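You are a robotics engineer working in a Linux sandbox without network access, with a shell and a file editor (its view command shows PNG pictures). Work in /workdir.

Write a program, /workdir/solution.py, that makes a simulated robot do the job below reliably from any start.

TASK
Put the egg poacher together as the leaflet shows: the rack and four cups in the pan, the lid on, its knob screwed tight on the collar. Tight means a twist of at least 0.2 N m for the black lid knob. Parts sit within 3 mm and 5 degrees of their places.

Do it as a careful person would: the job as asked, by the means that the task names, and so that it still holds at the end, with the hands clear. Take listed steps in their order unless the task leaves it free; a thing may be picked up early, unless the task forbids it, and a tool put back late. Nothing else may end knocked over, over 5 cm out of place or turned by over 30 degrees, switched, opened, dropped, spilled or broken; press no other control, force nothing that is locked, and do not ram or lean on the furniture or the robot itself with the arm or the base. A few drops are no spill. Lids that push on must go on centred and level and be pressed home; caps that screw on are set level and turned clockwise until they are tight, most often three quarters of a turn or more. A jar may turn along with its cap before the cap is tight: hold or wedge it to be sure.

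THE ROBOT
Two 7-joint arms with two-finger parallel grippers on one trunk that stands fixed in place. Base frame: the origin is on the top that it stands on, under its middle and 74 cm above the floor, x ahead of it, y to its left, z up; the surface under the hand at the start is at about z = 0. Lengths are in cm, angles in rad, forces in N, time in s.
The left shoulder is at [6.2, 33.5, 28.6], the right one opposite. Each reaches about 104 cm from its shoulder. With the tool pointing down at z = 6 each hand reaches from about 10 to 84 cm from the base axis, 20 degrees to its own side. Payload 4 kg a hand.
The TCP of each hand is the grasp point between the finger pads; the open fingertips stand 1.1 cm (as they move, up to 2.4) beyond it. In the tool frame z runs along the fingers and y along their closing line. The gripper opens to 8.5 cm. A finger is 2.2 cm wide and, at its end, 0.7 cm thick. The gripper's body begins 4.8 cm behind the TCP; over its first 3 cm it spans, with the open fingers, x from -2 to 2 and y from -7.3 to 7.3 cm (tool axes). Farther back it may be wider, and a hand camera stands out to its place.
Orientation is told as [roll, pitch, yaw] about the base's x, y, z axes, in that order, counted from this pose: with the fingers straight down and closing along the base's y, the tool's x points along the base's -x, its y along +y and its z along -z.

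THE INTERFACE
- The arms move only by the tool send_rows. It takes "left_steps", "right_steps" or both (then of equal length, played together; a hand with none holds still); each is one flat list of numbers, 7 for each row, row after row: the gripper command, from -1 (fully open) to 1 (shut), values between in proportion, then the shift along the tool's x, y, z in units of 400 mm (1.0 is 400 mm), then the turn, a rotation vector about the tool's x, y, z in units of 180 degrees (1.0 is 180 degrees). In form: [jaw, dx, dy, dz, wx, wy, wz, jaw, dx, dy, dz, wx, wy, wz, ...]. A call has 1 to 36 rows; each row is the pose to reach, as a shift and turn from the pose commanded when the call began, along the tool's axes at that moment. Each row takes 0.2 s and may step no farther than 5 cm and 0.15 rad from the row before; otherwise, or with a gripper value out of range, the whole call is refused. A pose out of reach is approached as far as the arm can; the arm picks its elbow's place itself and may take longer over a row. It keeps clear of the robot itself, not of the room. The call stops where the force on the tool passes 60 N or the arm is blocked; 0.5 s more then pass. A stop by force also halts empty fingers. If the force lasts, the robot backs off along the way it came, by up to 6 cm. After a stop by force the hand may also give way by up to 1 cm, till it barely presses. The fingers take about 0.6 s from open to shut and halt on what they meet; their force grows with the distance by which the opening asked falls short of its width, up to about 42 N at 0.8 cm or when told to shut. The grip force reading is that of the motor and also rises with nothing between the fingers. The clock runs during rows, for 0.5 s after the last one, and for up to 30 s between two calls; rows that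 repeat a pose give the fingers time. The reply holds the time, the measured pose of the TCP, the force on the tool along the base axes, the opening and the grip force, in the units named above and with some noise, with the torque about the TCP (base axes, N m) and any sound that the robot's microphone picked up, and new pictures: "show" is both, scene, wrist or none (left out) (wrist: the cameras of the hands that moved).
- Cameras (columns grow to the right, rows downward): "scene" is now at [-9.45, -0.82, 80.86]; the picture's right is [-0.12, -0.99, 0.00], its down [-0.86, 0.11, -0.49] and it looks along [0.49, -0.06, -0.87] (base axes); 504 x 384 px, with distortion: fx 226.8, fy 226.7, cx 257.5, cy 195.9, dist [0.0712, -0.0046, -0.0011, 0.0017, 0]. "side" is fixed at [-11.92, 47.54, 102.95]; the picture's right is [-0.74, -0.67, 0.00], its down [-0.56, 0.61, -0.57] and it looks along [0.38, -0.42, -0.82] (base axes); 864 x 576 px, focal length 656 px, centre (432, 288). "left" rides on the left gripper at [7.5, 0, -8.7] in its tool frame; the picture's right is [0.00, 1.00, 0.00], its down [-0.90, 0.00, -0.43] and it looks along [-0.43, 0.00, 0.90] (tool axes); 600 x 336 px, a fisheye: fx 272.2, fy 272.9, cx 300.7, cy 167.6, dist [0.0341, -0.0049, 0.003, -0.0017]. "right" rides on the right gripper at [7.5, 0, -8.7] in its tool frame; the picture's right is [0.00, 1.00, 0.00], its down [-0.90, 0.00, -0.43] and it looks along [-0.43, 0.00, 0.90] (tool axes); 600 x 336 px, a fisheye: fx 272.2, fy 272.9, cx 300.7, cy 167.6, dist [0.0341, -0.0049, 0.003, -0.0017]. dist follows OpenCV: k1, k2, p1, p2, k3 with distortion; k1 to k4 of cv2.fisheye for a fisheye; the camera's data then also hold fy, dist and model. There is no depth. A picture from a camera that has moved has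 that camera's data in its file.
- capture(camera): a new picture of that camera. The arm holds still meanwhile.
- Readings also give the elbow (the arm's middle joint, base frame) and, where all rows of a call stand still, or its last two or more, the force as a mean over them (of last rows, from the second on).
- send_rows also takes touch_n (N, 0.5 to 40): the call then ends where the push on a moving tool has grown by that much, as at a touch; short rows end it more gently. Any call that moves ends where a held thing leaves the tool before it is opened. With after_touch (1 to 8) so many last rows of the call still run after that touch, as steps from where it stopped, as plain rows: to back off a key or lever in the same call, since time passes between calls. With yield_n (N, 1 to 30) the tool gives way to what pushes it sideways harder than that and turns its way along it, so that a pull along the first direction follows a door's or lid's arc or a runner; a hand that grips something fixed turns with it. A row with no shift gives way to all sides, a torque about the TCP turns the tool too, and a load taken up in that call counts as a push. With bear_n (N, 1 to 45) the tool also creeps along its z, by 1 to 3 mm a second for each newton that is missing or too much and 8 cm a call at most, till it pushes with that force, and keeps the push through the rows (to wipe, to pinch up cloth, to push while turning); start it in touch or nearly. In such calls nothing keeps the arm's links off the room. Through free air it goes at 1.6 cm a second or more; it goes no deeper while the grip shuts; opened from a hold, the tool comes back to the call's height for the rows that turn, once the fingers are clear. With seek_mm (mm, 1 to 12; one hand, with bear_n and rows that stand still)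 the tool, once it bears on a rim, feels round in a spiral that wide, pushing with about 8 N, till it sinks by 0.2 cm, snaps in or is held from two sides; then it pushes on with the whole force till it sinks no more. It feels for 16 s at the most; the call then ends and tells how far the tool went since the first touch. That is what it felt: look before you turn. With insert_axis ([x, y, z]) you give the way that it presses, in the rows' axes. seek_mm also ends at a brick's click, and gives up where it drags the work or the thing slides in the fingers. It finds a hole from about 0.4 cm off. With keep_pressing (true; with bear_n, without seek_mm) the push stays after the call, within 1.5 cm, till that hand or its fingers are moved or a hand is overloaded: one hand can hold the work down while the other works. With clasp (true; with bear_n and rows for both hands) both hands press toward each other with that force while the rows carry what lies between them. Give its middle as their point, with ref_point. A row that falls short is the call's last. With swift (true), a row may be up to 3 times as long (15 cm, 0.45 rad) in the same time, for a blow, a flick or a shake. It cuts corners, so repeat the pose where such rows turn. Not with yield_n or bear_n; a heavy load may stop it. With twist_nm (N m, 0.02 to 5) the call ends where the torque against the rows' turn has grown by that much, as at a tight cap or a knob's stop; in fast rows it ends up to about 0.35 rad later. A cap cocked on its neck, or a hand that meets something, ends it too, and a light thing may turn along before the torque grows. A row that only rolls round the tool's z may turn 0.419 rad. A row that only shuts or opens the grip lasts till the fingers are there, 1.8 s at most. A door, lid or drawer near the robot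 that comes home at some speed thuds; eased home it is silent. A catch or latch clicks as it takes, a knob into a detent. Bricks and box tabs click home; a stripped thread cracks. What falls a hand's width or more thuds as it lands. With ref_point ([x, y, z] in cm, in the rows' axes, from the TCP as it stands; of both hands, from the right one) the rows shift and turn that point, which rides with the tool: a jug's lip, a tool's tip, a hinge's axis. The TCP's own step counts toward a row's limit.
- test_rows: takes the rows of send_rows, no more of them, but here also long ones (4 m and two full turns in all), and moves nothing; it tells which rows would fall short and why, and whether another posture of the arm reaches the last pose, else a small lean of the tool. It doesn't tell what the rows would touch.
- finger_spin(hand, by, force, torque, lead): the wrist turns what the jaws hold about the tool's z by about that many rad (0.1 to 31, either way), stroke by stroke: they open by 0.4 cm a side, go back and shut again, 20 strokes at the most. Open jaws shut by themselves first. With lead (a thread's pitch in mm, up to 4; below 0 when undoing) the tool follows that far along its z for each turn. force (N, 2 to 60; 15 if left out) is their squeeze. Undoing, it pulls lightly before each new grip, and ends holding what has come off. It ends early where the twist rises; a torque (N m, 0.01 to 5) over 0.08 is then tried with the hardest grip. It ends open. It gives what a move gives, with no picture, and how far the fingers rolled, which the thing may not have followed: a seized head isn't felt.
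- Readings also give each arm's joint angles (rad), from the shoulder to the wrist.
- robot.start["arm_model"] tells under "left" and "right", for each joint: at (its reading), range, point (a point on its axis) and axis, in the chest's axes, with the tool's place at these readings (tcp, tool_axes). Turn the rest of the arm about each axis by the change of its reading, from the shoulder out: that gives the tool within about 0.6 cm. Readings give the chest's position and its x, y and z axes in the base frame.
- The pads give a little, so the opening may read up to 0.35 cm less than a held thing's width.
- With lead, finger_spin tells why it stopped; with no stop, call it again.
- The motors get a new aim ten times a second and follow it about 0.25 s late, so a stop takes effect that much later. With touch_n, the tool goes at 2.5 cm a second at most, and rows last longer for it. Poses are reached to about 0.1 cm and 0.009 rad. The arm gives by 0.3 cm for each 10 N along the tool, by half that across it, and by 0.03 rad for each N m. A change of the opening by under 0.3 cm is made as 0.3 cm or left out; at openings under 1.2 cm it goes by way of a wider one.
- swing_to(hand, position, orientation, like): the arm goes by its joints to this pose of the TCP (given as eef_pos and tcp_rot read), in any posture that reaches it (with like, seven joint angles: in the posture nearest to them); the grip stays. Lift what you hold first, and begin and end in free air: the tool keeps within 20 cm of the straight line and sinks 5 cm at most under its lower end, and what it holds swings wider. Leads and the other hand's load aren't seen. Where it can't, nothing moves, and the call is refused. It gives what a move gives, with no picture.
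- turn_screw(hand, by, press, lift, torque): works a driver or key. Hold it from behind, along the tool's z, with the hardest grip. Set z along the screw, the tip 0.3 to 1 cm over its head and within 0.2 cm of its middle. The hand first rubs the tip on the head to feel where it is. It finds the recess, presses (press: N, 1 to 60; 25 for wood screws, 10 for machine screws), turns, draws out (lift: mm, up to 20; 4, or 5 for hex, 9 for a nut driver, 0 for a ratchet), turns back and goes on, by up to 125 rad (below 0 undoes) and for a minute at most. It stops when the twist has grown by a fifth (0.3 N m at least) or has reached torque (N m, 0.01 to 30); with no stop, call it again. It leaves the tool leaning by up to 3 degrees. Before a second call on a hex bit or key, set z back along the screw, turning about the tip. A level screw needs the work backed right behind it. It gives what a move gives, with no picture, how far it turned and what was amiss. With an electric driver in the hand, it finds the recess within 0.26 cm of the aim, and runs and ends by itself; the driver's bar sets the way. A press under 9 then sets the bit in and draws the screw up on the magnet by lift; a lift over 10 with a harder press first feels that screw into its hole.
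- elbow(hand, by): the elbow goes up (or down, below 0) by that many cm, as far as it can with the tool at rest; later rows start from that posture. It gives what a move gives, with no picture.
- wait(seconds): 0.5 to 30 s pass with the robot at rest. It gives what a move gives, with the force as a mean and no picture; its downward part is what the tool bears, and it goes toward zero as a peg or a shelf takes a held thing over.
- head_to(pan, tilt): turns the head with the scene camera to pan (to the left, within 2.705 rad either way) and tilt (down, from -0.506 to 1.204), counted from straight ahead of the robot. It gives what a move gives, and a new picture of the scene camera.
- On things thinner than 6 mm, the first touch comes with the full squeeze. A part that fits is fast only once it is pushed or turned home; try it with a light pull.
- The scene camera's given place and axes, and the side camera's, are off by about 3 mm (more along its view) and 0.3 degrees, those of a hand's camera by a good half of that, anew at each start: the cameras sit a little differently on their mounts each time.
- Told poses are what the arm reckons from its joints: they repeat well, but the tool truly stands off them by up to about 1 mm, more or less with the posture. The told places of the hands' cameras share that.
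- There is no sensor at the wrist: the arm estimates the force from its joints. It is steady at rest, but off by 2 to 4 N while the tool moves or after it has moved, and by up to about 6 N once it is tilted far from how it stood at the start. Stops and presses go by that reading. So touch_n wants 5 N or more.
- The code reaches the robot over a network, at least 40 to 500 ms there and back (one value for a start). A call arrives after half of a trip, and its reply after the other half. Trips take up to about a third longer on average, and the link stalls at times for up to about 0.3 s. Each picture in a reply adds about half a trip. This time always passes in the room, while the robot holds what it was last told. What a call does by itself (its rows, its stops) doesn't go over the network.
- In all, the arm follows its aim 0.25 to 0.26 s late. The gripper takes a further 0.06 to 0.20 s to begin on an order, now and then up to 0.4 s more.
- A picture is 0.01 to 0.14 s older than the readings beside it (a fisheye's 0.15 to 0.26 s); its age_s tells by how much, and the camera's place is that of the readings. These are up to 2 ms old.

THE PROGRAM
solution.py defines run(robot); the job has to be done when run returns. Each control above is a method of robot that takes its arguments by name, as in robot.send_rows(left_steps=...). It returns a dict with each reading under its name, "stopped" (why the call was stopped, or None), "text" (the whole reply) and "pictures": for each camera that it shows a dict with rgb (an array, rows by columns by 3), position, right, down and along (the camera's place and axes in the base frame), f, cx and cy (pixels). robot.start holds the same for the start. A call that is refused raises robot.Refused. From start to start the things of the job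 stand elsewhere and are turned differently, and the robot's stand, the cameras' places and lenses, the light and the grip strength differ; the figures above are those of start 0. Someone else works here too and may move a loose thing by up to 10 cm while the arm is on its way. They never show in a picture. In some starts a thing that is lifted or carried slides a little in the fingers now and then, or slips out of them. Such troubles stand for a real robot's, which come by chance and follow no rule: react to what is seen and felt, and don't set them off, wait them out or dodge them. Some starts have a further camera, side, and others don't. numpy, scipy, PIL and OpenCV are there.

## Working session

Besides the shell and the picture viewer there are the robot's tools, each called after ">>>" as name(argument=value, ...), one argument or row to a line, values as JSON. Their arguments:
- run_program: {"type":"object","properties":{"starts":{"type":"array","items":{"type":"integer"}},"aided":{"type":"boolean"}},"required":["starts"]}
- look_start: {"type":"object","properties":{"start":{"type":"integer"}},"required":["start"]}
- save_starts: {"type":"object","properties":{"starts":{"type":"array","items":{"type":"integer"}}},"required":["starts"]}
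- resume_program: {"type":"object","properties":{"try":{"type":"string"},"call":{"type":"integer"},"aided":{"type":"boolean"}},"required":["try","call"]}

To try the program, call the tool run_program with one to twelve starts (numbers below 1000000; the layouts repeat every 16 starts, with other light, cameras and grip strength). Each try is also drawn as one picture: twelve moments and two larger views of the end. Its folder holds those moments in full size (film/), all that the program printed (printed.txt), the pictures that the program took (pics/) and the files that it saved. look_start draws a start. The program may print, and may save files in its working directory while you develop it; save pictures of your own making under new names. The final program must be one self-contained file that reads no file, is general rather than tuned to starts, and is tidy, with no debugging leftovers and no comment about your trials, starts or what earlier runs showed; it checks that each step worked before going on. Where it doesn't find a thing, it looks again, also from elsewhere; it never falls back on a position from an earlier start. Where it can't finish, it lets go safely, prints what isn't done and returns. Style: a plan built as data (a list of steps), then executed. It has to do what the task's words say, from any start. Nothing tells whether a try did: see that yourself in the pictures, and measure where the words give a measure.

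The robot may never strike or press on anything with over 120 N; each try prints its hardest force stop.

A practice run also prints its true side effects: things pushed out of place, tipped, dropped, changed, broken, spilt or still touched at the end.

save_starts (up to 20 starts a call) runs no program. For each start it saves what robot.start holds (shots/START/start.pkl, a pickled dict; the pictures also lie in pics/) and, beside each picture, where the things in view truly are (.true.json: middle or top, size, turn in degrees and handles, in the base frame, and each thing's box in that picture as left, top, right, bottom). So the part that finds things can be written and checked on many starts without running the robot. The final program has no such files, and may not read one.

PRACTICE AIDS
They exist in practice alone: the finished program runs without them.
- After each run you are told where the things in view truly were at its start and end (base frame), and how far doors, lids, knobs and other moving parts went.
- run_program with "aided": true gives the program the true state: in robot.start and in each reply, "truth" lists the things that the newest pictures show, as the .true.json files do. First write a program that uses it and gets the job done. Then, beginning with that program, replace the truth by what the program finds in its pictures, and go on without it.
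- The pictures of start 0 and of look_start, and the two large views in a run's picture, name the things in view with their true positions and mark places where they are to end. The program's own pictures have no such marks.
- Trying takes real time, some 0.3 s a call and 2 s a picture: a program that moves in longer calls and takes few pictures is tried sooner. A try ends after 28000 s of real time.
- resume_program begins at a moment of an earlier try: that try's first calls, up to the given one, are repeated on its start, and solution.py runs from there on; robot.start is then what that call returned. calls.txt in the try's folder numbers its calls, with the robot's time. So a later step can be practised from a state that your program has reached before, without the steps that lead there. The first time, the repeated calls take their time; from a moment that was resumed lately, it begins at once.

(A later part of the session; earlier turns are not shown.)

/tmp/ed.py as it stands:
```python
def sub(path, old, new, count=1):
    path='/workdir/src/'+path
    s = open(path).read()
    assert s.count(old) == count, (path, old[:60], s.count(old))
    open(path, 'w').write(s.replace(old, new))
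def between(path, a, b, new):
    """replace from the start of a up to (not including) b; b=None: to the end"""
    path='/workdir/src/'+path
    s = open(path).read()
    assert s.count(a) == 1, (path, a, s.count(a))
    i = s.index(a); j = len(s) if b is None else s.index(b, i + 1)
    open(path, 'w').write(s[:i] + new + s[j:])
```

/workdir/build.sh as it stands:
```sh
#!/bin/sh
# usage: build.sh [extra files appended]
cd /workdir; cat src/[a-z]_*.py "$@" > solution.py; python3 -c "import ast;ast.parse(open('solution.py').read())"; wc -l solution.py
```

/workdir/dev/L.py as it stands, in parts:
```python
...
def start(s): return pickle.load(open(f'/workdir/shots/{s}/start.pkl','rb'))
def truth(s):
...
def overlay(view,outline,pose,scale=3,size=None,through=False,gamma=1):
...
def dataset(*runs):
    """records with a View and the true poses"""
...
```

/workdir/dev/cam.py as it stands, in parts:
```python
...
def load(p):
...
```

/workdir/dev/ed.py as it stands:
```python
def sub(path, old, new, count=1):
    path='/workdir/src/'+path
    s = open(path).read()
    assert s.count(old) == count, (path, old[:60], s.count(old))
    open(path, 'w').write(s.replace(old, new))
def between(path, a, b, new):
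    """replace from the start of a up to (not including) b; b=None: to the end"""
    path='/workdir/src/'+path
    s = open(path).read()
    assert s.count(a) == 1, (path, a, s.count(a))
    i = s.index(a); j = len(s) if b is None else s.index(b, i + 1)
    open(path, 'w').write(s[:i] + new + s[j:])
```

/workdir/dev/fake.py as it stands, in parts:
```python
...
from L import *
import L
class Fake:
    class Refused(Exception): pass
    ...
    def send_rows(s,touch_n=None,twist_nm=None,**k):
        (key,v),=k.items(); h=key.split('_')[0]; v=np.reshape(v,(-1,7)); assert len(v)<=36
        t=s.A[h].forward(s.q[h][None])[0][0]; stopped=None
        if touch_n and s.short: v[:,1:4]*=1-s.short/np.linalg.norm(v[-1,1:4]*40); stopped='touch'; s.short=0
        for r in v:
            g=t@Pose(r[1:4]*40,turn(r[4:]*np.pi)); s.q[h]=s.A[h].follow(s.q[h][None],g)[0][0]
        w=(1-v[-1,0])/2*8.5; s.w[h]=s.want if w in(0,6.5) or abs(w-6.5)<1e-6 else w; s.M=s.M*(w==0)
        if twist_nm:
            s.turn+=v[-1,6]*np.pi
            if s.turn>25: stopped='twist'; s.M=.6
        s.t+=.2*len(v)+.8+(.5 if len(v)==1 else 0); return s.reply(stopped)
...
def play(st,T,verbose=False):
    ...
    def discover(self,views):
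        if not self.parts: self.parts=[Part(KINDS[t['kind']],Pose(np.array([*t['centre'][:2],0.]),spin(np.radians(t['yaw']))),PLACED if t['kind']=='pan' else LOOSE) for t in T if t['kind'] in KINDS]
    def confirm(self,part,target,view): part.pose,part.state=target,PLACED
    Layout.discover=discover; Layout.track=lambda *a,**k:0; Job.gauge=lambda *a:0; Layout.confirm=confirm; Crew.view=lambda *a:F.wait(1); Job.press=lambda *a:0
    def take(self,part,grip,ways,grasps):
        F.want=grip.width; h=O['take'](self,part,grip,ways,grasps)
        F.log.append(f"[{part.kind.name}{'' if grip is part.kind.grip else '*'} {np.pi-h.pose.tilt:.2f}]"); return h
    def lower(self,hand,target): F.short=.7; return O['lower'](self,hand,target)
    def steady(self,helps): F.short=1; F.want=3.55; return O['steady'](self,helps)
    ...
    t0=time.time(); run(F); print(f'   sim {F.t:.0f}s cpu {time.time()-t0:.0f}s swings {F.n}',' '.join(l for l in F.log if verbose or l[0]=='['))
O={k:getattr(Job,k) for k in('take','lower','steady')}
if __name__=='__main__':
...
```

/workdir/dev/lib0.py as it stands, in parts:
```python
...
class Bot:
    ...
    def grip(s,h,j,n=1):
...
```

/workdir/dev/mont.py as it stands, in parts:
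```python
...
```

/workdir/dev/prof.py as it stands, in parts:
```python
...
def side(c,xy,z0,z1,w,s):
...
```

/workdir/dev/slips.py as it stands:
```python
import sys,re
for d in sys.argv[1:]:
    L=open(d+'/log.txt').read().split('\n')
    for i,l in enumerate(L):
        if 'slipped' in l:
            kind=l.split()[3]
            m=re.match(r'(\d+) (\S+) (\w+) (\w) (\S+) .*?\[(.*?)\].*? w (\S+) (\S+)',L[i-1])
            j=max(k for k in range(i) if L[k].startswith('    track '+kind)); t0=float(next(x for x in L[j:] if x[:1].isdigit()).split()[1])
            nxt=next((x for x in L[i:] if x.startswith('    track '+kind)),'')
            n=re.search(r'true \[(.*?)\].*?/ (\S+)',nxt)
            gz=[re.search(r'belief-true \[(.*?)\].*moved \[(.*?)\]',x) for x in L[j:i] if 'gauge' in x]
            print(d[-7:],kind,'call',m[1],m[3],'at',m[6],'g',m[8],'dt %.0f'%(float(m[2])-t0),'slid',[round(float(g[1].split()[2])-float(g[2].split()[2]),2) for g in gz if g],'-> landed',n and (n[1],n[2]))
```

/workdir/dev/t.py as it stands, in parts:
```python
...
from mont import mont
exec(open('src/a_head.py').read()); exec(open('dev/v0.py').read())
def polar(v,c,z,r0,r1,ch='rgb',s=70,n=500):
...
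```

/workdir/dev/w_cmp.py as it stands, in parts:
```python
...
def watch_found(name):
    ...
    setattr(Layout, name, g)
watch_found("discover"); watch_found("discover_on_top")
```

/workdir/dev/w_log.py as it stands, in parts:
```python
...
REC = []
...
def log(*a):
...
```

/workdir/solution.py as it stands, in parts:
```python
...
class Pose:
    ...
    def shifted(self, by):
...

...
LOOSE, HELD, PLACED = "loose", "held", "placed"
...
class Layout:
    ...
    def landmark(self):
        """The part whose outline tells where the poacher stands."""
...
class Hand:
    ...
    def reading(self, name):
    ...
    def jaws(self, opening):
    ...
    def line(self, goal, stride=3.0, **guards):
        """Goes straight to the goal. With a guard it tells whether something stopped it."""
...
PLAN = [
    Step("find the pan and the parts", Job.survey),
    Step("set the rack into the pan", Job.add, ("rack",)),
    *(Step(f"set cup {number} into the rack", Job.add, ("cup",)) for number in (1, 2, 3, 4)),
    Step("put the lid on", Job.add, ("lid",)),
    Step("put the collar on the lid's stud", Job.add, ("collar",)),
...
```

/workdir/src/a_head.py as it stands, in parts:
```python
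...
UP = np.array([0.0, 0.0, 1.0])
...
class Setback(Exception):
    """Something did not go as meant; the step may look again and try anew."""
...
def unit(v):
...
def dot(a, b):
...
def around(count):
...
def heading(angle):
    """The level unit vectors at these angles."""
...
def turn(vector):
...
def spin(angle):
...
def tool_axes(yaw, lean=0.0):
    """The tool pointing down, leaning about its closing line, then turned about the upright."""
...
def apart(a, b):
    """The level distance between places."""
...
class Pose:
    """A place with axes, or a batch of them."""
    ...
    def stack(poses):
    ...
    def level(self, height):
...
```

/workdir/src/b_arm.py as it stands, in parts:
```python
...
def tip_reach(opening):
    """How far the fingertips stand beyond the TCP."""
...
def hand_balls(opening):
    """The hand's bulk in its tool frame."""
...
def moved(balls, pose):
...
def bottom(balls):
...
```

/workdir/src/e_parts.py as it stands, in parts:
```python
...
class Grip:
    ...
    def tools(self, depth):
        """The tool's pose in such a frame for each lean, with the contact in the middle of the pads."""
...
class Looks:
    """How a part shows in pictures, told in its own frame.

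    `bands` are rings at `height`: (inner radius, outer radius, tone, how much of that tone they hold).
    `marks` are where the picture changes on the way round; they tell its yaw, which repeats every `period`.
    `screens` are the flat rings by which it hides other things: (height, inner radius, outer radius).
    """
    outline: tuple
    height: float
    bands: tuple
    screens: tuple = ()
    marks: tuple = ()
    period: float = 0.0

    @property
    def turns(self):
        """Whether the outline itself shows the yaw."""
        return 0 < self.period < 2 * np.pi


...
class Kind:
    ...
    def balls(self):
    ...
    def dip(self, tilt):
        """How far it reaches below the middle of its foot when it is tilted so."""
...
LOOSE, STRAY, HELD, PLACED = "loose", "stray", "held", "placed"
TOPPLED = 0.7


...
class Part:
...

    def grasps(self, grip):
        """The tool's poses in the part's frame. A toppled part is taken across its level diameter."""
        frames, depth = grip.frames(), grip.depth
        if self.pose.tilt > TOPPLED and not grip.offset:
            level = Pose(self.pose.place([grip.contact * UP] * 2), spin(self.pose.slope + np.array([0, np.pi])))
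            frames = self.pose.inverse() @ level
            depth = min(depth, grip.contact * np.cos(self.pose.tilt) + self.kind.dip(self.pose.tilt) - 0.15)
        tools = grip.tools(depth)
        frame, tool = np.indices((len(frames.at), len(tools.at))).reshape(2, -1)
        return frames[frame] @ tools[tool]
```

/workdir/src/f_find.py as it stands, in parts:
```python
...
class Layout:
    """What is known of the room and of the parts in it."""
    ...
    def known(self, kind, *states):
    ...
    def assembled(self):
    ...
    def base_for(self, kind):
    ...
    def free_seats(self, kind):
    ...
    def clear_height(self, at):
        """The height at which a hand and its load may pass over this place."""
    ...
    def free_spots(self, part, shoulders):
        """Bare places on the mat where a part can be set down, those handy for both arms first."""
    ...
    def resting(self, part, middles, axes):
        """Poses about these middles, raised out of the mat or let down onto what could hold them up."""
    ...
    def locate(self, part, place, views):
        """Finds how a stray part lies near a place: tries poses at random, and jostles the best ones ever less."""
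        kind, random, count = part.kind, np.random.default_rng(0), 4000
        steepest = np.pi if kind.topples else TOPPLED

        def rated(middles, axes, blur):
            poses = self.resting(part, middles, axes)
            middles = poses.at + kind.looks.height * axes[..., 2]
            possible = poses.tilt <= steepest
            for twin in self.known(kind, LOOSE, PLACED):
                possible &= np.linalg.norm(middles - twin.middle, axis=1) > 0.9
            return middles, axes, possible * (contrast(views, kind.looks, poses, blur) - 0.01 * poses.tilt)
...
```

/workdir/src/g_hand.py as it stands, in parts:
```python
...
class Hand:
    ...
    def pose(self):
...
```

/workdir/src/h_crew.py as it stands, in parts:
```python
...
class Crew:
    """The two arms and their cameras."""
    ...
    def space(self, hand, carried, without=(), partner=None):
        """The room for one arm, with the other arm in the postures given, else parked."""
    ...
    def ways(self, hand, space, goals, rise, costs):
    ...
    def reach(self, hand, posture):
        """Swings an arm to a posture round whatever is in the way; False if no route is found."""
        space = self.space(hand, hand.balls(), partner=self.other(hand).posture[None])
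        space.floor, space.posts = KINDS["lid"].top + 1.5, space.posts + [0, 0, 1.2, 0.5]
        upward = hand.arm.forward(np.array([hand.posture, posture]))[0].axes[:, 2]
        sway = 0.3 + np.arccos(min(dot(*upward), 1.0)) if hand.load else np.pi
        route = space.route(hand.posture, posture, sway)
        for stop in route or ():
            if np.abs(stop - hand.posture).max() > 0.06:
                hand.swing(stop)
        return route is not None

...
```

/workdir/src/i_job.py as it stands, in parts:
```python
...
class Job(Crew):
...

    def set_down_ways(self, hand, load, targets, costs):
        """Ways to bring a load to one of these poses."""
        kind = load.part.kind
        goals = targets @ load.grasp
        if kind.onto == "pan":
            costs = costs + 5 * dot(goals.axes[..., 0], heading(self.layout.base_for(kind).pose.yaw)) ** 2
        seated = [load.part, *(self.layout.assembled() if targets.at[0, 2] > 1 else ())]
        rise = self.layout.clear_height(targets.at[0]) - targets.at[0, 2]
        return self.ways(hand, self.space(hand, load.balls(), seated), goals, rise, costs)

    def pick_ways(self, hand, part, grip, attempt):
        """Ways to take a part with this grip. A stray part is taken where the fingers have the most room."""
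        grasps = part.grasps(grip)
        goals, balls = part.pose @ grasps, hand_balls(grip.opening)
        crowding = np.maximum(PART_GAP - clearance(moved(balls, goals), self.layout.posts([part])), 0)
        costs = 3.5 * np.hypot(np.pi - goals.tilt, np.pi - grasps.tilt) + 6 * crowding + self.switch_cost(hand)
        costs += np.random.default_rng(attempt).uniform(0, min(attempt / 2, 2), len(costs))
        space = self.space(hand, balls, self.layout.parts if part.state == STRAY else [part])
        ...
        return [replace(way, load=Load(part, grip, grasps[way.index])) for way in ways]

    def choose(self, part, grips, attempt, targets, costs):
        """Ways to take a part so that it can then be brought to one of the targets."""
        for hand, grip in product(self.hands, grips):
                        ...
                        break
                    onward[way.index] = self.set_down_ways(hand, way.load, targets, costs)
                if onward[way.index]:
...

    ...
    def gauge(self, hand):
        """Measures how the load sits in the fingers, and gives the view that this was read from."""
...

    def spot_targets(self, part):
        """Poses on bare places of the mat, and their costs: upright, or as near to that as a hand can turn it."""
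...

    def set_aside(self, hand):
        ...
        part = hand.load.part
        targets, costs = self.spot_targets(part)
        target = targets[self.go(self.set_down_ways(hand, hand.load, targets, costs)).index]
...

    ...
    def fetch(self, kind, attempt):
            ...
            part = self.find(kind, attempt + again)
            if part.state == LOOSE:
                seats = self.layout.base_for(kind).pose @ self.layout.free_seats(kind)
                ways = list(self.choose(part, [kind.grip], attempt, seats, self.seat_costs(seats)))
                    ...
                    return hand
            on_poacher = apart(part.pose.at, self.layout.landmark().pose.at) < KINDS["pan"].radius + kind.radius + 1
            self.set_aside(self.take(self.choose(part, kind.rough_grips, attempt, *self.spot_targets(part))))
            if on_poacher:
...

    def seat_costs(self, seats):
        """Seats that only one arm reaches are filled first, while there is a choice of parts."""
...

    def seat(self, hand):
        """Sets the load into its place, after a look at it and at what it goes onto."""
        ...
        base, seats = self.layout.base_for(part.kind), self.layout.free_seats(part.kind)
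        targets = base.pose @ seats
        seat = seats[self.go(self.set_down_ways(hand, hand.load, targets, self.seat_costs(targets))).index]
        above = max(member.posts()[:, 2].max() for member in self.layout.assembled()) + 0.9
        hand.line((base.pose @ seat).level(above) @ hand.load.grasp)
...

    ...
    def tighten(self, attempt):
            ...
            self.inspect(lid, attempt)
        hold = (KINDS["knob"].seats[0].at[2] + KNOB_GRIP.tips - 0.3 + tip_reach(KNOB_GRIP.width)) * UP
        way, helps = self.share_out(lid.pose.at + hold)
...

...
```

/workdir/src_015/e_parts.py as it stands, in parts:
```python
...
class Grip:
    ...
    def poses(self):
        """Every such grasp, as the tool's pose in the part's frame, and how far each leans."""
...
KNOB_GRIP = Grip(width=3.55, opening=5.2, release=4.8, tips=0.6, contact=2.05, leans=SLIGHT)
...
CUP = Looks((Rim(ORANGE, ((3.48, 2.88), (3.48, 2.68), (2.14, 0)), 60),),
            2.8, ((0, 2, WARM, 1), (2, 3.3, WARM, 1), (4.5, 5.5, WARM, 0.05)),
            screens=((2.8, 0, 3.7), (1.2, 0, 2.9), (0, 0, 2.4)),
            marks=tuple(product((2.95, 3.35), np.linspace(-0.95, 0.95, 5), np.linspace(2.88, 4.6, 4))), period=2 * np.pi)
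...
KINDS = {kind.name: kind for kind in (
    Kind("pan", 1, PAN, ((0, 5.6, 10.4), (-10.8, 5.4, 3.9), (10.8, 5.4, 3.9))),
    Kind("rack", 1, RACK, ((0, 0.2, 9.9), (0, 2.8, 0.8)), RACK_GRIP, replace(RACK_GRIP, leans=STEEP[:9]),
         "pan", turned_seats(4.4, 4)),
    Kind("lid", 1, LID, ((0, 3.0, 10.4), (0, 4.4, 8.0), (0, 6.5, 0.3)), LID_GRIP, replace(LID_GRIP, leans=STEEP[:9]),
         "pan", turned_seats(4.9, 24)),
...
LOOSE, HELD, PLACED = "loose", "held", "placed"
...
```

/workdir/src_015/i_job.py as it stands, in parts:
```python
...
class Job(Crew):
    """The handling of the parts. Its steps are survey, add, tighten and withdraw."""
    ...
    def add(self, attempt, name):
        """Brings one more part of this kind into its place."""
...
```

```bash
cd /workdir/dev && cat > t28.py <<'EOF'
from L import *
D=dataset('015_start63','015_start56')
ims=[]
for run,ns,place in (('015_start63',(200,218,252),[25,20,0]),('015_start63',(168,184,236),[18,28,0]),('015_start56',(113,120,174),[30,0,0]),('015_start56',(204,207,213),[35,0,0])):
    R=[r for r in D if r['run']==run and r['n'] in ns]
    lay=Layout(None); seen=set()
    for r in R:
        for k,t in r['true']:
            key=(k,round(t['centre'][0]/2),round(t['centre'][1]/2))
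            if key in seen: continue
            seen.add(key)
            p=Part(KINDS[k],Pose(np.array(t['centre'])-KINDS[k].top/2*UP,spin(np.radians(t['yaw']))))
            if t['tilt']>10: part=p; p.state=STRAY; T=t
            lay.parts.append(p)
    t0=time.time(); f=lay.locate(part,np.array(place,float),[r['view'] for r in R])
    print(run,f'{time.time()-t0:.1f}s',f.support,f.pose.place([2.3*UP])[0],np.degrees([f.pose.tilt,f.pose.yaw]),T['centre'],T['tilt'],T['yaw'])
    ims+=[overlay(r['view'],CUP.outline,f.pose,size=300) for r in R]
cv2.imwrite('/workdir/m0.png',np.vstack([np.hstack(ims[i:i+6]) for i in (0,6)]))
EOF
python3 t28.py
```

```text
015_start63 8.5s 1.0 [20.8  25.44  1.39] [166.23  17.22] [20.9, 25.5, 1.5] 165 18.0
015_start63 8.7s 1.0 [20.81 25.41  1.48] [ 164.58 -145.33] [20.9, 25.5, 1.5] 165 17.0
015_start56 7.6s 1.0 [31.72  3.78  5.55] [  30.37 -136.94] [31.7, 3.7, 5.5] 29 -136.0
015_start56 7.1s 0.9945355191256832 [31.68  3.72  5.46] [  29.19 -135.39] [31.7, 3.7, 5.5] 29 -136.0
```

```bash
cd /workdir/dev && python3 - <<'EOF'
s=open('fake.py').read()
s=s.replace('''    def take(self,part,grip,ways,grasps):
        F.want=grip.width; h=O['take'](self,part,grip,ways,grasps)
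        F.log.append(f"[{part.kind.name}{'' if grip is part.kind.grip else '*'} {np.pi-h.pose.tilt:.2f}]"); return h
''','''    def take(self,ways):
        h=O['take'](self,ways); part,grip=h.load.part,h.load.grip
        F.log.append(f"[{part.kind.name}{'' if grip is part.kind.grip else '*%.1f'%grip.width} {h.side[0]} {np.pi-h.pose.tilt:.2f}]"); return h
    def go(self,ways,alone=True):
        w=O['go'](self,ways,alone)
        if w.load: F.want=w.load.grip.width
        return w
    def hunt(self,part,attempt):
        if part.pose.tilt<.99 and part.pose.at[2]<3: part.pose,part.state=part.pose.level(0.),LOOSE
    def let_go(self,hand):
        if hand.load.grip is not hand.load.part.kind.grip: F.log.append(f"[down {np.pi-hand.pose.tilt:.2f} tilt {hand.load.part.pose.tilt:.2f} z {bottom(moved(hand_balls(hand.width),hand.pose)):.1f}]")
        O['let_go'](self,hand)
    Job.go=go; Job.hunt=hunt; Job.let_go=let_go
''')
s=s.replace("('take','lower','steady')","('take','lower','steady','go','let_go')")
s=s.replace("w in(0,6.5) or abs(w-6.5)<1e-6","w==0 or abs(w-6)<1e-6")
s=s.replace('''for t in T if t['kind'] in KINDS]
''','''for t in T if t['kind'] in KINDS]
        else: return
        if os.environ.get('TOPPLE'):
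            rng=np.random.default_rng(int(T[0]['centre'][0]*10)); tilts=[2.88,1.1,2.88,0.5,np.pi]
            for p,tilt in zip(self.known(KINDS['cup'])+self.known(KINDS['knob']),tilts):
                p.pose=self.resting(p,p.pose.at[None],(turn(tilt*heading(rng.uniform(0,7)))@p.pose.axes)[None])[0]; p.state=STRAY
''').replace('import L\n','import L,os\n')
open('fake.py','w').write(s)
EOF
(python3 fake.py 0 1 2 3 4 5 6 7 > /tmp/a.txt 2>&1 & python3 fake.py 8 9 10 11 12 13 14 15 > /tmp/b.txt 2>&1; wait); cat /tmp/a.txt /tmp/b.txt | cut -c1-330
```

```text
0 Traceback (most recent call last):
  File "/workdir/dev/fake.py", line 62, in <module>
    print(s,end=' '); play(start(s),truth(s),len(sys.argv)<4)
                      ~~~~^^^^^^^^^^^^^^^^^^^^^^^^^^^^^^^^^^^
  File "/workdir/dev/fake.py", line 58, in play
    t0=time.time(); run(F); print(f'   sim {F.t:.0f}s cpu {time.time()-t0:.0f}s swings {F.n}',' '.join(l for l in F.log if verbose or l[0]=='['))
                    ~~~^^^
  File "<string>", line 1685, in run
  File "<string>", line 1676, in carry_out
  File "<string>", line 1616, in tighten
AttributeError: 'Grip' object has no attribute 'tips'
8 Traceback (most recent call last):
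  File "/workdir/dev/fake.py", line 62, in <module>
    print(s,end=' '); play(start(s),truth(s),len(sys.argv)<4)
                      ~~~~^^^^^^^^^^^^^^^^^^^^^^^^^^^^^^^^^^^
  File "/workdir/dev/fake.py", line 58, in play
    t0=time.time(); run(F); print(f'   sim {F.t:.0f}s cpu {time.time()-t0:.0f}s swings {F.n}',' '.join(l for l in F.log if verbose or l[0]=='['))
                    ~~~^^^
  File "<string>", line 1685, in run
  File "<string>", line 1676, in carry_out
  File "<string>", line 1616, in tighten
AttributeError: 'Grip' object has no attribute 'tips'
```

```bash
cd /workdir/dev && python3 - <<'EOF'
from ed import *
sub('i_job.py','''hold = (KINDS["knob"].seats[0].at[2] + KNOB_GRIP.tips - 0.3 + tip_reach(KNOB_GRIP.width)) * UP''',
'''hold = (KINDS["knob"].seats[0].at[2] + 0.3 + tip_reach(KNOB_GRIP.width)) * UP''')
EOF
(python3 fake.py 0 1 2 3 4 5 6 7 > /tmp/a.txt 2>&1 & python3 fake.py 8 9 10 11 12 13 14 15 > /tmp/b.txt 2>&1; wait); cat /tmp/a.txt /tmp/b.txt | sed 's/ [lr] 0.00\]/]/g; s/\[cup\] //g; s/\[rack\] //; s/\[lid\] //; s/\[collar\] //;s/\[knob\]//' | cut -c1-330
```

```text
0 The egg poacher is put together.
   sim 513s cpu 10s swings 42 [collar l 0.30] [knob l 0.15]
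1 The egg poacher is put together.
   sim 560s cpu 14s swings 45 [cup l 0.15] [collar r 0.30] [knob*3.5 l 0.60] [down 0.60 tilt 0.00 z 0.7] 
2 The egg poacher is put together.
   sim 527s cpu 8s swings 42 [cup r 0.15] [collar l 0.15] [knob l 0.30]
3 The egg poacher is put together.
   sim 517s cpu 8s swings 39 [cup l 0.15] [knob r 0.15]
4 The egg poacher is put together.
   sim 539s cpu 15s swings 38 [cup l 0.15] [cup*0.8 l 0.26] [down 0.26 tilt 0.00 z 1.6] 
5 The egg poacher is put together.
   sim 582s cpu 22s swings 41 [cup*6.7] [down 0.00 tilt 0.00 z 1.4] [cup*0.8 r 0.26] [down 0.26 tilt 0.00 z 1.6] [knob l 0.15]
6 The egg poacher is put together.
   sim 650s cpu 19s swings 52 [cup*6.7 r 0.30] [down 0.30 tilt 0.00 z 1.5] [cup*6.7] [down 0.00 tilt 0.00 z 1.4] [knob*3.5 l 0.60] [down 0.60 tilt 0.00 z 0.7] 
7 The egg poacher is put together.
   sim 533s cpu 11s swings 45 [cup l 0.15] [cup r 0.15] [cup l 0.15] [collar l 0.15] 
8 The egg poacher is put together.
   sim 522s cpu 12s swings 43 [cup l 0.15] [cup l 0.15] 
9 The egg poacher is put together.
   sim 595s cpu 16s swings 49 [cup l 0.15] [cup*6.7] [down 0.00 tilt 0.00 z 1.4] [cup*0.8 r 0.30] [down 0.30 tilt 0.00 z 1.7] [collar l 0.15] [knob l 0.30]
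10 The egg poacher is put together.
   sim 526s cpu 13s swings 41 [knob l 0.15]
11 The egg poacher is put together.
   sim 559s cpu 11s swings 43 [cup*0.8 l 0.30] [down 0.30 tilt 0.00 z 1.7] [cup r 0.15] [collar r 0.30] 
12 The egg poacher is put together.
   sim 626s cpu 15s swings 43 [cup l 0.15] [cup*0.8 l 0.26] [down 0.26 tilt 0.00 z 1.6] [cup*0.8 r 0.26] [down 0.26 tilt 0.00 z 1.6] [cup*0.8 r 0.30] [down 0.30 tilt 0.00 z 1.7] [knob l 0.15]
13 The egg poacher is put together.
   sim 510s cpu 9s swings 40 [knob l 0.30]
14 The egg poacher is put together.
   sim 592s cpu 13s swings 45 [cup r 0.15] [cup*0.8 l 0.30] [down 0.30 tilt 0.00 z 1.7] 
15 The egg poacher is put together.
   sim 499s cpu 13s swings 37 [knob r 0.15]
```

```bash
cd /workdir/dev && (TOPPLE=1 python3 fake.py 0 1 2 3 > /tmp/a.txt 2>&1 & TOPPLE=1 python3 fake.py 8 9 10 12 > /tmp/b.txt 2>&1; wait); cat /tmp/a.txt /tmp/b.txt | sed 's/ [lr] 0.00\]/]/g; s/\[cup\] //g; s/\[rack\] //; s/\[lid\] //; s/\[collar\] //;s/\[knob\]//' | cut -c1-430 | uniq -c
```

```text
      1 0 put the knob on the stud: no arm can get there
     11 put the knob on the stud: no arm can get there
      3 let go and take the hands away: no arm can get there
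      1 Not done: put the knob on the stud; screw the knob tight; let go and take the hands away
      1    sim 546s cpu 17s swings 52 [cup*6.7 l 0.45] [down 1.13 tilt 1.30 z 1.1] [cup*6.7 l 0.60] [down 0.70 tilt 0.00 z 1.6] [cup*6.7 r 0.30] [down 0.90 tilt 0.50 z 1.6] [cup*6.7 r 0.75] [down 1.03 tilt 1.10 z 1.6] [cup*6.7 r 0.45] [down 0.65 tilt 0.00 z 1.5] [collar l 0.30] [knob*3.5 l 1.02]
      1 1 set cup 1 into the rack: no hand can bring the cup to its seat
     12 put the knob on the stud: no arm can get there
      1 Not done: put the knob on the stud; screw the knob tight
      1    sim 469s cpu 20s swings 40 [cup*6.7 l 0.15] [down 1.13 tilt 1.60 z 1.2] [cup*6.7 l 0.75] [down 0.85 tilt 0.00 z 1.4] [cup*0.5 l 0.81] [down 0.30 tilt 0.00 z 3.8] [cup*6.7 l 1.02] [down 0.91 tilt 0.95 z 1.0] [collar r 0.15]
      1 2 set cup 1 into the rack: no arm can get there
     11 set cup 1 into the rack: no arm can get there
      1 Not done: set cup 1 into the rack; set cup 2 into the rack; set cup 3 into the rack; set cup 4 into the rack; see that all four cups sit in the rack; put the lid on; put the collar on the lid's stud; put the knob on the stud; screw the knob tight
      1    sim 73s cpu 3s swings 7 [rack]
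      1 3 set cup 2 into the rack: no arm can get there
     11 set cup 2 into the rack: no arm can get there
      1 Not done: set cup 2 into the rack; set cup 3 into the rack; set cup 4 into the rack; see that all four cups sit in the rack; put the lid on; put the collar on the lid's stud; put the knob on the stud; screw the knob tight
      1    sim 182s cpu 9s swings 16 [cup*6.7 r 1.02] [down 0.91 tilt 0.95 z 1.0] [cup*6.7 r 0.45] [down 0.65 tilt 0.00 z 1.5]
      1 8 set cup 2 into the rack: no arm can get there
     11 set cup 2 into the rack: no arm can get there
      1 Not done: set cup 2 into the rack; set cup 3 into the rack; set cup 4 into the rack; see that all four cups sit in the rack; put the lid on; put the collar on the lid's stud; put the knob on the stud; screw the knob tight
      1    sim 200s cpu 11s swings 20 [cup*6.7 l 1.02] [down 0.91 tilt 0.95 z 1.0] [cup*0.8 l 0.93] [down 0.39 tilt 0.00 z 1.8]
      1 9 set cup 1 into the rack: no arm can get there
     11 set cup 1 into the rack: no arm can get there
      1 Not done: set cup 1 into the rack; set cup 2 into the rack; set cup 3 into the rack; set cup 4 into the rack; see that all four cups sit in the rack; put the lid on; put the collar on the lid's stud; put the knob on the stud; screw the knob tight
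      1    sim 204s cpu 8s swings 21 [cup*6.7 r 0.75] [down 1.03 tilt 1.10 z 1.6] [cup*6.7 r 0.30] [down 0.80 tilt 0.00 z 1.4] [cup*0.8 l 0.99] [down 0.30 tilt 0.00 z 1.7]
      1 10 set cup 1 into the rack: no hand can bring the cup to its seat
     12 put the knob on the stud: no arm can get there
      1 Not done: put the knob on the stud; screw the knob tight
      1    sim 517s cpu 19s swings 48 [cup*6.7 r 0.60] [down 0.98 tilt 1.30 z 0.4] [cup*6.7 r 0.75] [down 0.55 tilt 0.00 z 1.5] [cup*6.7 r 0.60] [down 0.50 tilt 0.00 z 1.6] [cup*6.7 r 0.90] [down 0.88 tilt 1.10 z 1.3] [cup*6.7 r 0.30] [down 0.80 tilt 0.00 z 1.4] [collar]
      1 12 set cup 1 into the rack: no arm can get there
     11 set cup 1 into the rack: no arm can get there
      1 Not done: set cup 1 into the rack; set cup 2 into the rack; set cup 3 into the rack; set cup 4 into the rack; see that all four cups sit in the rack; put the lid on; put the collar on the lid's stud; put the knob on the stud; screw the knob tight
      1    sim 69s cpu 2s swings 7 [rack]
```

```bash
cd /workdir/dev && cat > t29.py <<'EOF'
import os; os.environ['TOPPLE']='1'
from fake import *
_c=Job.choose
def choose(self,part,grips,attempt,targets,costs):
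    w=list(_c(self,part,grips,attempt,targets,costs))
    if not w and part.state==STRAY:
        print('NONE',part.kind.name,part.pose.at,'tilt %.2f slope %.2f'%(part.pose.tilt,part.pose.slope),'spot',targets.at[0],[(h.side,len(self.pick_ways(h,part,grips[0],0))) for h in self.hands]); raise SystemExit
    return w
Job.choose=choose
_r=Crew.reach
def reach(self,hand,posture):
    ok=_r(self,hand,posture)
    if not ok: print('no route',hand.side,bool(hand.load),hand.posture,posture)
    return ok
Crew.reach=reach
_s=Job.set_aside
def set_aside(self,hand):
    t,c=self.spot_targets(hand.load.part)
    if not self.set_down_ways(hand,hand.load,t,c): print('no set-down',hand.load.part.kind.name,t.at[0],hand.load.part.pose.tilt); raise SystemExit
    _s(self,hand)
Job.set_aside=set_aside
for s in map(int,sys.argv[1:]):
    print(s,end=' ')
    try: play(start(s),truth(s))
    except SystemExit: pass
EOF
python3 t29.py 0 1 2 3 8 9 10 12 | cut -c1-200 | uniq | head -40
```

```text
0 no route right True [1.71 0.65 0.13 1.96 1.64 0.43 0.83] [ 0.58  0.82  0.02  1.83 -1.51  0.99  2.56]
no route right True [1.71 0.65 0.13 1.96 1.64 0.43 0.83] [ 0.35  0.85 -0.32  1.82 -1.37  0.77  2.52]
no route right True [1.71 0.65 0.13 1.96 1.64 0.43 0.83] [ 0.82  0.84  0.38  1.84 -1.63  1.24  2.55]
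no route right True [1.71 0.65 0.13 1.96 1.64 0.43 0.83] [ 0.16  0.94 -0.64  1.81 -1.16  0.55  2.4 ]
no route right True [1.71 0.65 0.13 1.96 1.64 0.43 0.83] [-0.03  1.14 -1.03  1.81 -0.43  0.29  1.81]
no set-down knob [39. 12.  0.] 3.141592653589793
1 set cup 1 into the rack: no hand can bring the cup to its seat
NONE knob [ 13.9 -28.5   2.7] tilt 3.14 slope -1.94 spot [42.  9.  0.] [('left', 3), ('right', 5)]
2 NONE cup [16.52 -1.96  3.68] tilt 2.88 slope -3.08 spot [36. 12.  0.] [('left', 58), ('right', 59)]
3 NONE cup [17.22 27.65  3.68] tilt 2.88 slope 3.07 spot [39. 12.  0.] [('left', 38), ('right', 60)]
8 NONE cup [27.99 37.77  3.68] tilt 2.88 slope 2.82 spot [39. 42.  0.] [('left', 58), ('right', 0)]
9 NONE cup [14.8  21.23  3.68] tilt 2.88 slope 2.90 spot [48. 27.  0.] [('left', 38), ('right', 79)]
10 set cup 1 into the rack: no hand can bring the cup to its seat
NONE knob [ 16.  -27.3   2.7] tilt 3.14 slope -1.94 spot [36. 15.  0.] [('left', 51), ('right', 36)]
12 NONE cup [ 9.87 21.74  3.68] tilt 2.88 slope 2.77 spot [24. -6.  0.] [('left', 25), ('right', 57)]
```

```bash
cd /workdir/dev && python3 - <<'EOF'
from ed import *
between('e_parts.py', '    def grasps(self, grip):', None, '''    def grasps(self, grip):
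        """The tool's poses in the part's frame. Grips across it come from above, however it lies."""
        frames = grip.frames()
        if grip.offset:
            return Pose.stack([tool for frame in frames for tool in frame @ grip.tools(grip.depth)])
        upward, across = self.pose.axes[2], frames.axes[..., 1]
        ahead = unit(np.cross(across, upward))
        frames = Pose(frames.at, np.stack([ahead, across, np.cross(ahead, across)], -1))
        room = grip.contact * upward[2] + self.kind.dip(self.pose.tilt) - grip.width / 2 * np.abs(across @ upward)
        depths = np.minimum(room - 0.08, grip.depth)
        return Pose.stack([tool for frame, depth in zip(frames, depths) if depth > 0.7 * depths.max()
                           for tool in frame @ grip.tools(depth)])
''')
sub('e_parts.py', 'TOPPLED = 0.7\n', '')
sub('f_find.py', 'steepest = np.pi if kind.topples else TOPPLED', 'steepest = np.pi if kind.topples else 0.7')
between('a_head.py', '''
    @property
    def slope(self):''', None, '')
sub('h_crew.py', 'sway = 0.3 + np.arccos(', 'sway = 0.3 + 2 * np.arccos(')
between('i_job.py', '    def set_down_ways(', '    def pick_ways(', '''    def onto_seats(self, load):
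        """The free seats for a load and their costs. Those that only one arm reaches are filled first."""
        kind, base = load.part.kind, self.layout.base_for(load.part.kind)
        targets = base.pose @ self.layout.free_seats(kind)
        costs = -0.08 * np.max([apart(targets.at, hand.arm.shoulder) for hand in self.hands], axis=0)
        if base.kind.name == "pan":
            costs += 5 * dot((targets @ load.grasp).axes[..., 0], heading(base.pose.yaw)) ** 2
        return targets, costs

    def onto_mat(self, load):
        """Poses on bare places of the mat and their costs. A toppled part is turned as far upright as may be."""
        part, axes = load.part, spin(around(12))
        spots = self.layout.free_spots(part, [hand.arm.shoulder for hand in self.hands])
        if not len(spots):
            raise Setback(f"there is no room to set the {part.kind.name} down")
        spots = spots[[0, *np.flatnonzero(apart(spots, spots[0]) > 12)[:1]]]
        if part.pose.tilt > 0.7:
            yaw, lean = np.array(list(product(around(12), (-1.0, -0.87, -0.7, -0.4, 0.4, 0.7, 0.9, 1.02, 1.13)))).T
            axes = np.vstack([axes, tool_axes(yaw, lean) @ load.grasp.axes.T])
        place, way = np.indices((len(spots), len(axes))).reshape(2, -1)
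        targets = self.layout.resting(part, spots[place], axes[way])
        return targets, 2 * place + 8 * targets.tilt

    def set_down_ways(self, hand, load, targets, costs):
        """Ways to bring a load to one of these poses."""
        seated = [load.part, *(self.layout.assembled() if targets.at[0, 2] > 1 else ())]
        rise = self.layout.clear_height(targets.at[0]) - targets.at[0, 2]
        return self.ways(hand, self.space(hand, load.balls(), seated), targets @ load.grasp, rise, costs)

''')
sub('i_job.py', '''    def choose(self, part, grips, attempt, targets, costs):
        """Ways to take a part so that it can then be brought to one of the targets."""''', '''    def choose(self, part, grips, attempt, onto):
        """Ways to take a part so that it can then be brought to one of the targets that `onto` gives."""''')
sub('i_job.py', 'self.set_down_ways(hand, way.load, targets, costs)', 'self.set_down_ways(hand, way.load, *onto(way.load))')
between('i_job.py', '    def spot_targets(', '    def set_aside(', '')
sub('i_job.py', 'targets, costs = self.spot_targets(part)', 'targets, costs = self.onto_mat(hand.load)')
between('i_job.py', '            if part.state == LOOSE:\n                seats', '            on_poacher', '''            ways = list(self.choose(part, [kind.grip], attempt, self.onto_seats)) if part.state == LOOSE else []
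            if ways:
                hand = self.take(ways)
                self.gauge(hand)
                return hand
''')
sub('i_job.py', 'attempt, *self.spot_targets(part))))', 'attempt, self.onto_mat)))')
between('i_job.py', '    def seat_costs(', '    def seat(', '')
sub('i_job.py', '''        targets = base.pose @ seats
        seat = seats[self.go(self.set_down_ways(hand, hand.load, targets, self.seat_costs(targets))).index]
''', '''        seat = seats[self.go(self.set_down_ways(hand, hand.load, *self.onto_seats(hand.load))).index]
''')
s=open('t29.py').read()
s=s.replace('attempt,targets,costs)','attempt,onto)').replace("slope %.2f'%(part.pose.tilt,part.pose.slope),'spot',targets.at[0],","'%part.pose.tilt,").replace('self.spot_targets(hand.load.part)','self.onto_mat(hand.load)')
open('t29.py','w').write(s)
EOF
(python3 t29.py 0 1 2 3 > /tmp/a.txt 2>&1 & python3 t29.py 8 9 10 12 > /tmp/b.txt 2>&1; wait); cat /tmp/a.txt /tmp/b.txt | sed 's/ [lr] 0.00\]/]/g; s/\[cup\] //g; s/\[rack\] //; s/\[lid\] //; s/\[collar\] //;s/\[knob\]//;s/ z [0-9.]*\]/]/g;s/\] \[down/ >/g' | cut -c1-430 | uniq -c
```

```text
      1 0 The egg poacher is put together.
      1    sim 792s cpu 86s swings 64 [cup*6.7 l 0.60 > 1.13 tilt 1.15] [cup*6.7 l 0.51 > 0.69 tilt 0.00] [cup*6.7 l 0.66 > 1.13 tilt 0.16] [cup*6.7 l 0.75 > 1.13 tilt 1.01] [cup*6.7 l 0.50 > 0.55 tilt 0.00] [collar l 0.30] [knob*3.5 r 0.87 > 1.02 tilt 1.25] [knob*3.5 r 0.45 > 0.80 tilt 0.00] 
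      1 1 set cup 1 into the rack: no hand can bring the cup to its seat
      1 The egg poacher is put together.
      1    sim 782s cpu 111s swings 60 [cup*6.7 l 0.75 > 1.13 tilt 1.01] [cup*6.7 l 0.50 > 0.55 tilt 0.00] [cup*0.5 l 0.81 > 0.30 tilt 0.00] [cup*6.7 l 1.02 > 0.87 tilt 0.99] [cup*0.8 l 0.63 > 0.39 tilt 0.00] [collar r 0.15] [knob*3.5 r 1.02 > 0.70 tilt 1.42] [knob*3.5 r 0.75 > 0.67 tilt 0.00] 
      1 2 set cup 1 into the rack: no hand can bring the cup to its seat
      1 The egg poacher is put together.
      1    sim 800s cpu 77s swings 63 [cup*6.7 r 0.75 > 1.13 tilt 1.52] [cup*6.7 r 0.60 > 0.92 tilt 0.00] [cup*6.7 r 0.46 > 0.65 tilt 0.00] [cup*6.7 r 1.02 > 0.87 tilt 1.50] [cup*6.7 l 0.75 > 0.75 tilt 0.00] [collar l 0.15] [knob*3.5 l 0.87 > 1.02 tilt 1.25] [knob*3.5 l 0.64 > 0.64 tilt 0.00] 
      1 3 set cup 1 into the rack: no hand can bring the cup to its seat
      1 The egg poacher is put together.
      1    sim 794s cpu 78s swings 62 [cup*6.7 r 1.02 > 0.87 tilt 0.99] [cup*6.7 r 0.37 > 0.68 tilt 0.00] [cup*6.7 r 0.48 > 0.64 tilt 0.00] [cup*6.7 r 1.02 > 0.87 tilt 1.51] [cup*6.7 l 0.45 > 1.06 tilt 0.00] [cup l 0.15] [knob*3.5 r 0.87 > 1.02 tilt 1.25] [knob*3.5 r 0.39 > 0.94 tilt 0.00] 
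      1 8 set cup 1 into the rack: no hand can bring the cup to its seat
      1 The egg poacher is put together.
      1    sim 778s cpu 67s swings 61 [cup*6.7 l 1.02 > 0.87 tilt 0.99] [cup*6.7 l 0.52 > 0.62 tilt 0.00] [cup*0.8 l 0.86 > 0.30 tilt 0.00] [cup*6.7 l 0.75 > 1.13 tilt 1.52] [cup*6.7 l 0.90 > 0.65 tilt 0.00] [knob*3.5 l 0.87 > 1.02 tilt 1.25] [knob*3.5 l 0.51 > 0.79 tilt 0.00] 
      1 9 set cup 1 into the rack: no hand can bring the cup to its seat
      1 The egg poacher is put together.
      1    sim 810s cpu 70s swings 67 [cup*6.7 r 0.75 > 1.13 tilt 1.00] [cup*6.7 r 0.45 > 0.55 tilt 0.00] [cup*0.8 r 1.03 > 0.39 tilt 0.00] [cup*6.7 r 1.02 > 0.87 tilt 1.50] [cup*6.7 l 0.40 > 1.13 tilt 0.06] [cup l 0.15] [collar l 0.15] [knob*3.5 l 0.90 > 0.87 tilt 1.37] [knob*3.5 l 0.51 > 0.91 tilt 0.00] 
      1 10 set cup 1 into the rack: no hand can bring the cup to its seat
      1 The egg poacher is put together.
      1    sim 797s cpu 99s swings 67 [cup*6.7 r 0.75 > 1.13 tilt 1.01] [cup*6.7 r 0.45 > 0.56 tilt 0.00] [cup*6.7 r 0.62 > 0.49 tilt 0.00] [cup*6.7 r 1.02 > 0.87 tilt 1.00] [cup*6.7 r 0.50 > 0.53 tilt 0.00] [knob*3.5 r 0.87 > 1.02 tilt 1.25] [knob*3.5 r 0.60 > 0.65 tilt 0.00] 
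      1 12 set cup 2 into the rack: no hand can bring the cup to its seat
      1 The egg poacher is put together.
      1    sim 833s cpu 77s swings 60 [cup*6.7 l 1.02 > 0.70 tilt 1.68] [cup*6.7 r 0.75 > 0.70 tilt 0.23] [cup*6.7 r 0.67 > 0.47 tilt 0.00] [cup*6.7 l 0.75 > 1.13 tilt 1.00] [cup*6.7 l 0.50 > 0.53 tilt 0.00] [cup*0.8 l 0.26 > 0.26 tilt 0.00] [knob*3.5 l 0.87 > 1.02 tilt 1.25] [knob*3.5 l 0.60 > 0.65 tilt 0.00] 
```

```bash
cd /workdir/dev && python3 - <<'EOF'
s=open('w_cmp.py').read()
s=s.replace('watch_found("discover"); watch_found("discover_on_top")','''watch_found("discover")
_locate = Layout.locate
def locate(self, part, place, views):
    f = _locate(self, part, place, views); mid = f.pose.place([part.kind.top / 2 * UP])[0]
    T = [t for r in REC[-3:] for t in r["truth"] or () if t["name"].split()[-1] == part.kind.name and ("poach" in t["name"] or " lid " in t["name"])]
    t = min(T, key=lambda t: np.linalg.norm(t["centre"] - mid)) if T else None
    REC[-1]["tags"].append(("locate", part.kind.name, place, [(p.kind.name, p.pose.at, p.pose.axes, p.state, p is part) for p in self.parts]))
    log("    locate", part.kind.name, "near", place, "support %.2f" % f.support, "mid", mid, "tilt/yaw", np.degrees([f.pose.tilt, f.pose.yaw]).round(), "true", t and (t["centre"], t["tilt"], t["yaw"]))
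    return f
Layout.locate = locate
_take = Job.take
def take(self, ways):
    h = _take(self, ways); log("    took", h.load.part.kind.name, "grip", h.load.grip.width, "reads", h.width, h.reading("grasp_force"), "lean %.2f" % (np.pi - h.pose.tilt), "tilt %.2f" % h.load.part.pose.tilt); return h
Job.take = take
_lower = Job.lower
def lower(self, hand, target):
    s = _lower(self, hand, target); log("    lowered", target.at, "tilt %.2f" % target.tilt, "short %.2f" % s); return s
Job.lower = lower''')
open('w_cmp.py','w').write(s)
open('w_drop.py','w').write('''

# ======== dev wrapper: forced drops
_seat = Job.seat
def seat(self, hand):
    if not hasattr(self, "drops"):
        rng = self.rng = np.random.default_rng(int(1e3 * abs(sum(self.rig.robot.start["left_eef_pos"]) + sum(self.rig.robot.start["pictures"]["scene"]["position"]))) + SEED)
        self.drops = DROPS(rng); log("DROPS", self.drops)
    part, rng = hand.load.part, self.rng
    how = self.drops.pop((part.kind.name, len(self.layout.known(part.kind, PLACED))), None)
    if how:
        if how == "tumble":
            spots = self.layout.free_spots(part, [h.arm.shoulder for h in self.hands])[:12]
            i, yaw = np.indices((len(spots), 12)).reshape(2, -1)
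            goals = Pose(spots[i] + 18 * UP, tool_axes(around(12)[yaw], np.full(len(i), 1.75))); down = 9.5
        else:
            reach = {"rack": (2, 8), "lid": (2, 9), "cup": (0, 9.5), "collar": (2, 8), "knob": (2, 7)}[part.kind.name]
            at = self.layout.landmark().pose.at * [1, 1, 0] + rng.uniform(*reach) * heading(rng.uniform(0, 7))
            goals = Pose(np.tile(at + self.layout.clear_height(at) * UP, (24, 1)), spin(around(24))) @ hand.load.grasp; down = 0
        self.go(self.ways(hand, self.space(hand, hand.load.balls(), [part]), goals, 0.0, np.zeros(len(goals.at))))
        if down: hand.line(hand.pose.shifted(-down * UP))
        log("    DROPPING", part.kind.name, how, part.pose.at)
        hand.jaws(hand.load.grip.opening)
    _seat(self, hand)
Job.seat = seat
SEED = 0
def DROPS(rng):
    d = {("cup", 0): "tumble", ("cup", int(rng.integers(1, 3))): "over", ("cup", 3): "over", ("knob", 0): str(rng.choice(["tumble", "over"]))}
    for k in ("rack", "lid", "collar"):
        if rng.random() < 0.5: d[k, 0] = "over"
    return d
PLAN.pop()
''')
open('story.py','w').write('''import sys,re
# compact story of a run: setbacks, drops, locates, rough takes
for d in sys.argv[1:]:
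    print('##',d); out=[]
    for l in open(d+'/log.txt'):
        l=re.sub(r'(?<=\\[) +| +(?= )','',l.strip())
        if l.startswith('====='): out.append('='+re.sub(r'===== (set|put|see) (the )?| into.*?(?= \\d)| on( the.*?)?(?= \\d)','',l)[:40])
        elif re.match('!!!|DROPP|locate|REFUSED',l): out.append(l.replace('!!!!! SETBACK','!!')[:150])
        elif l.startswith('took') and (float(l.split()[-1])>0.12 or l.split()[3] in('0.75','6.65')): out.append(l)
        elif l.startswith('lowered') and (float(l.split()[-3])>0.05 or abs(float(l.split()[-1]))>.48): out.append(l)
    print('\\n'.join(o for i,o in enumerate(out) if not(o[0]=='=' and i+1<len(out) and out[i+1][0]=='=')))
''')
EOF
cd .. && ./build.sh dev/w_log.py dev/w_cmp.py dev/w_drop.py && python3 -m pyflakes solution.py 2>/dev/null | head
```

```text
1836 solution.py
```

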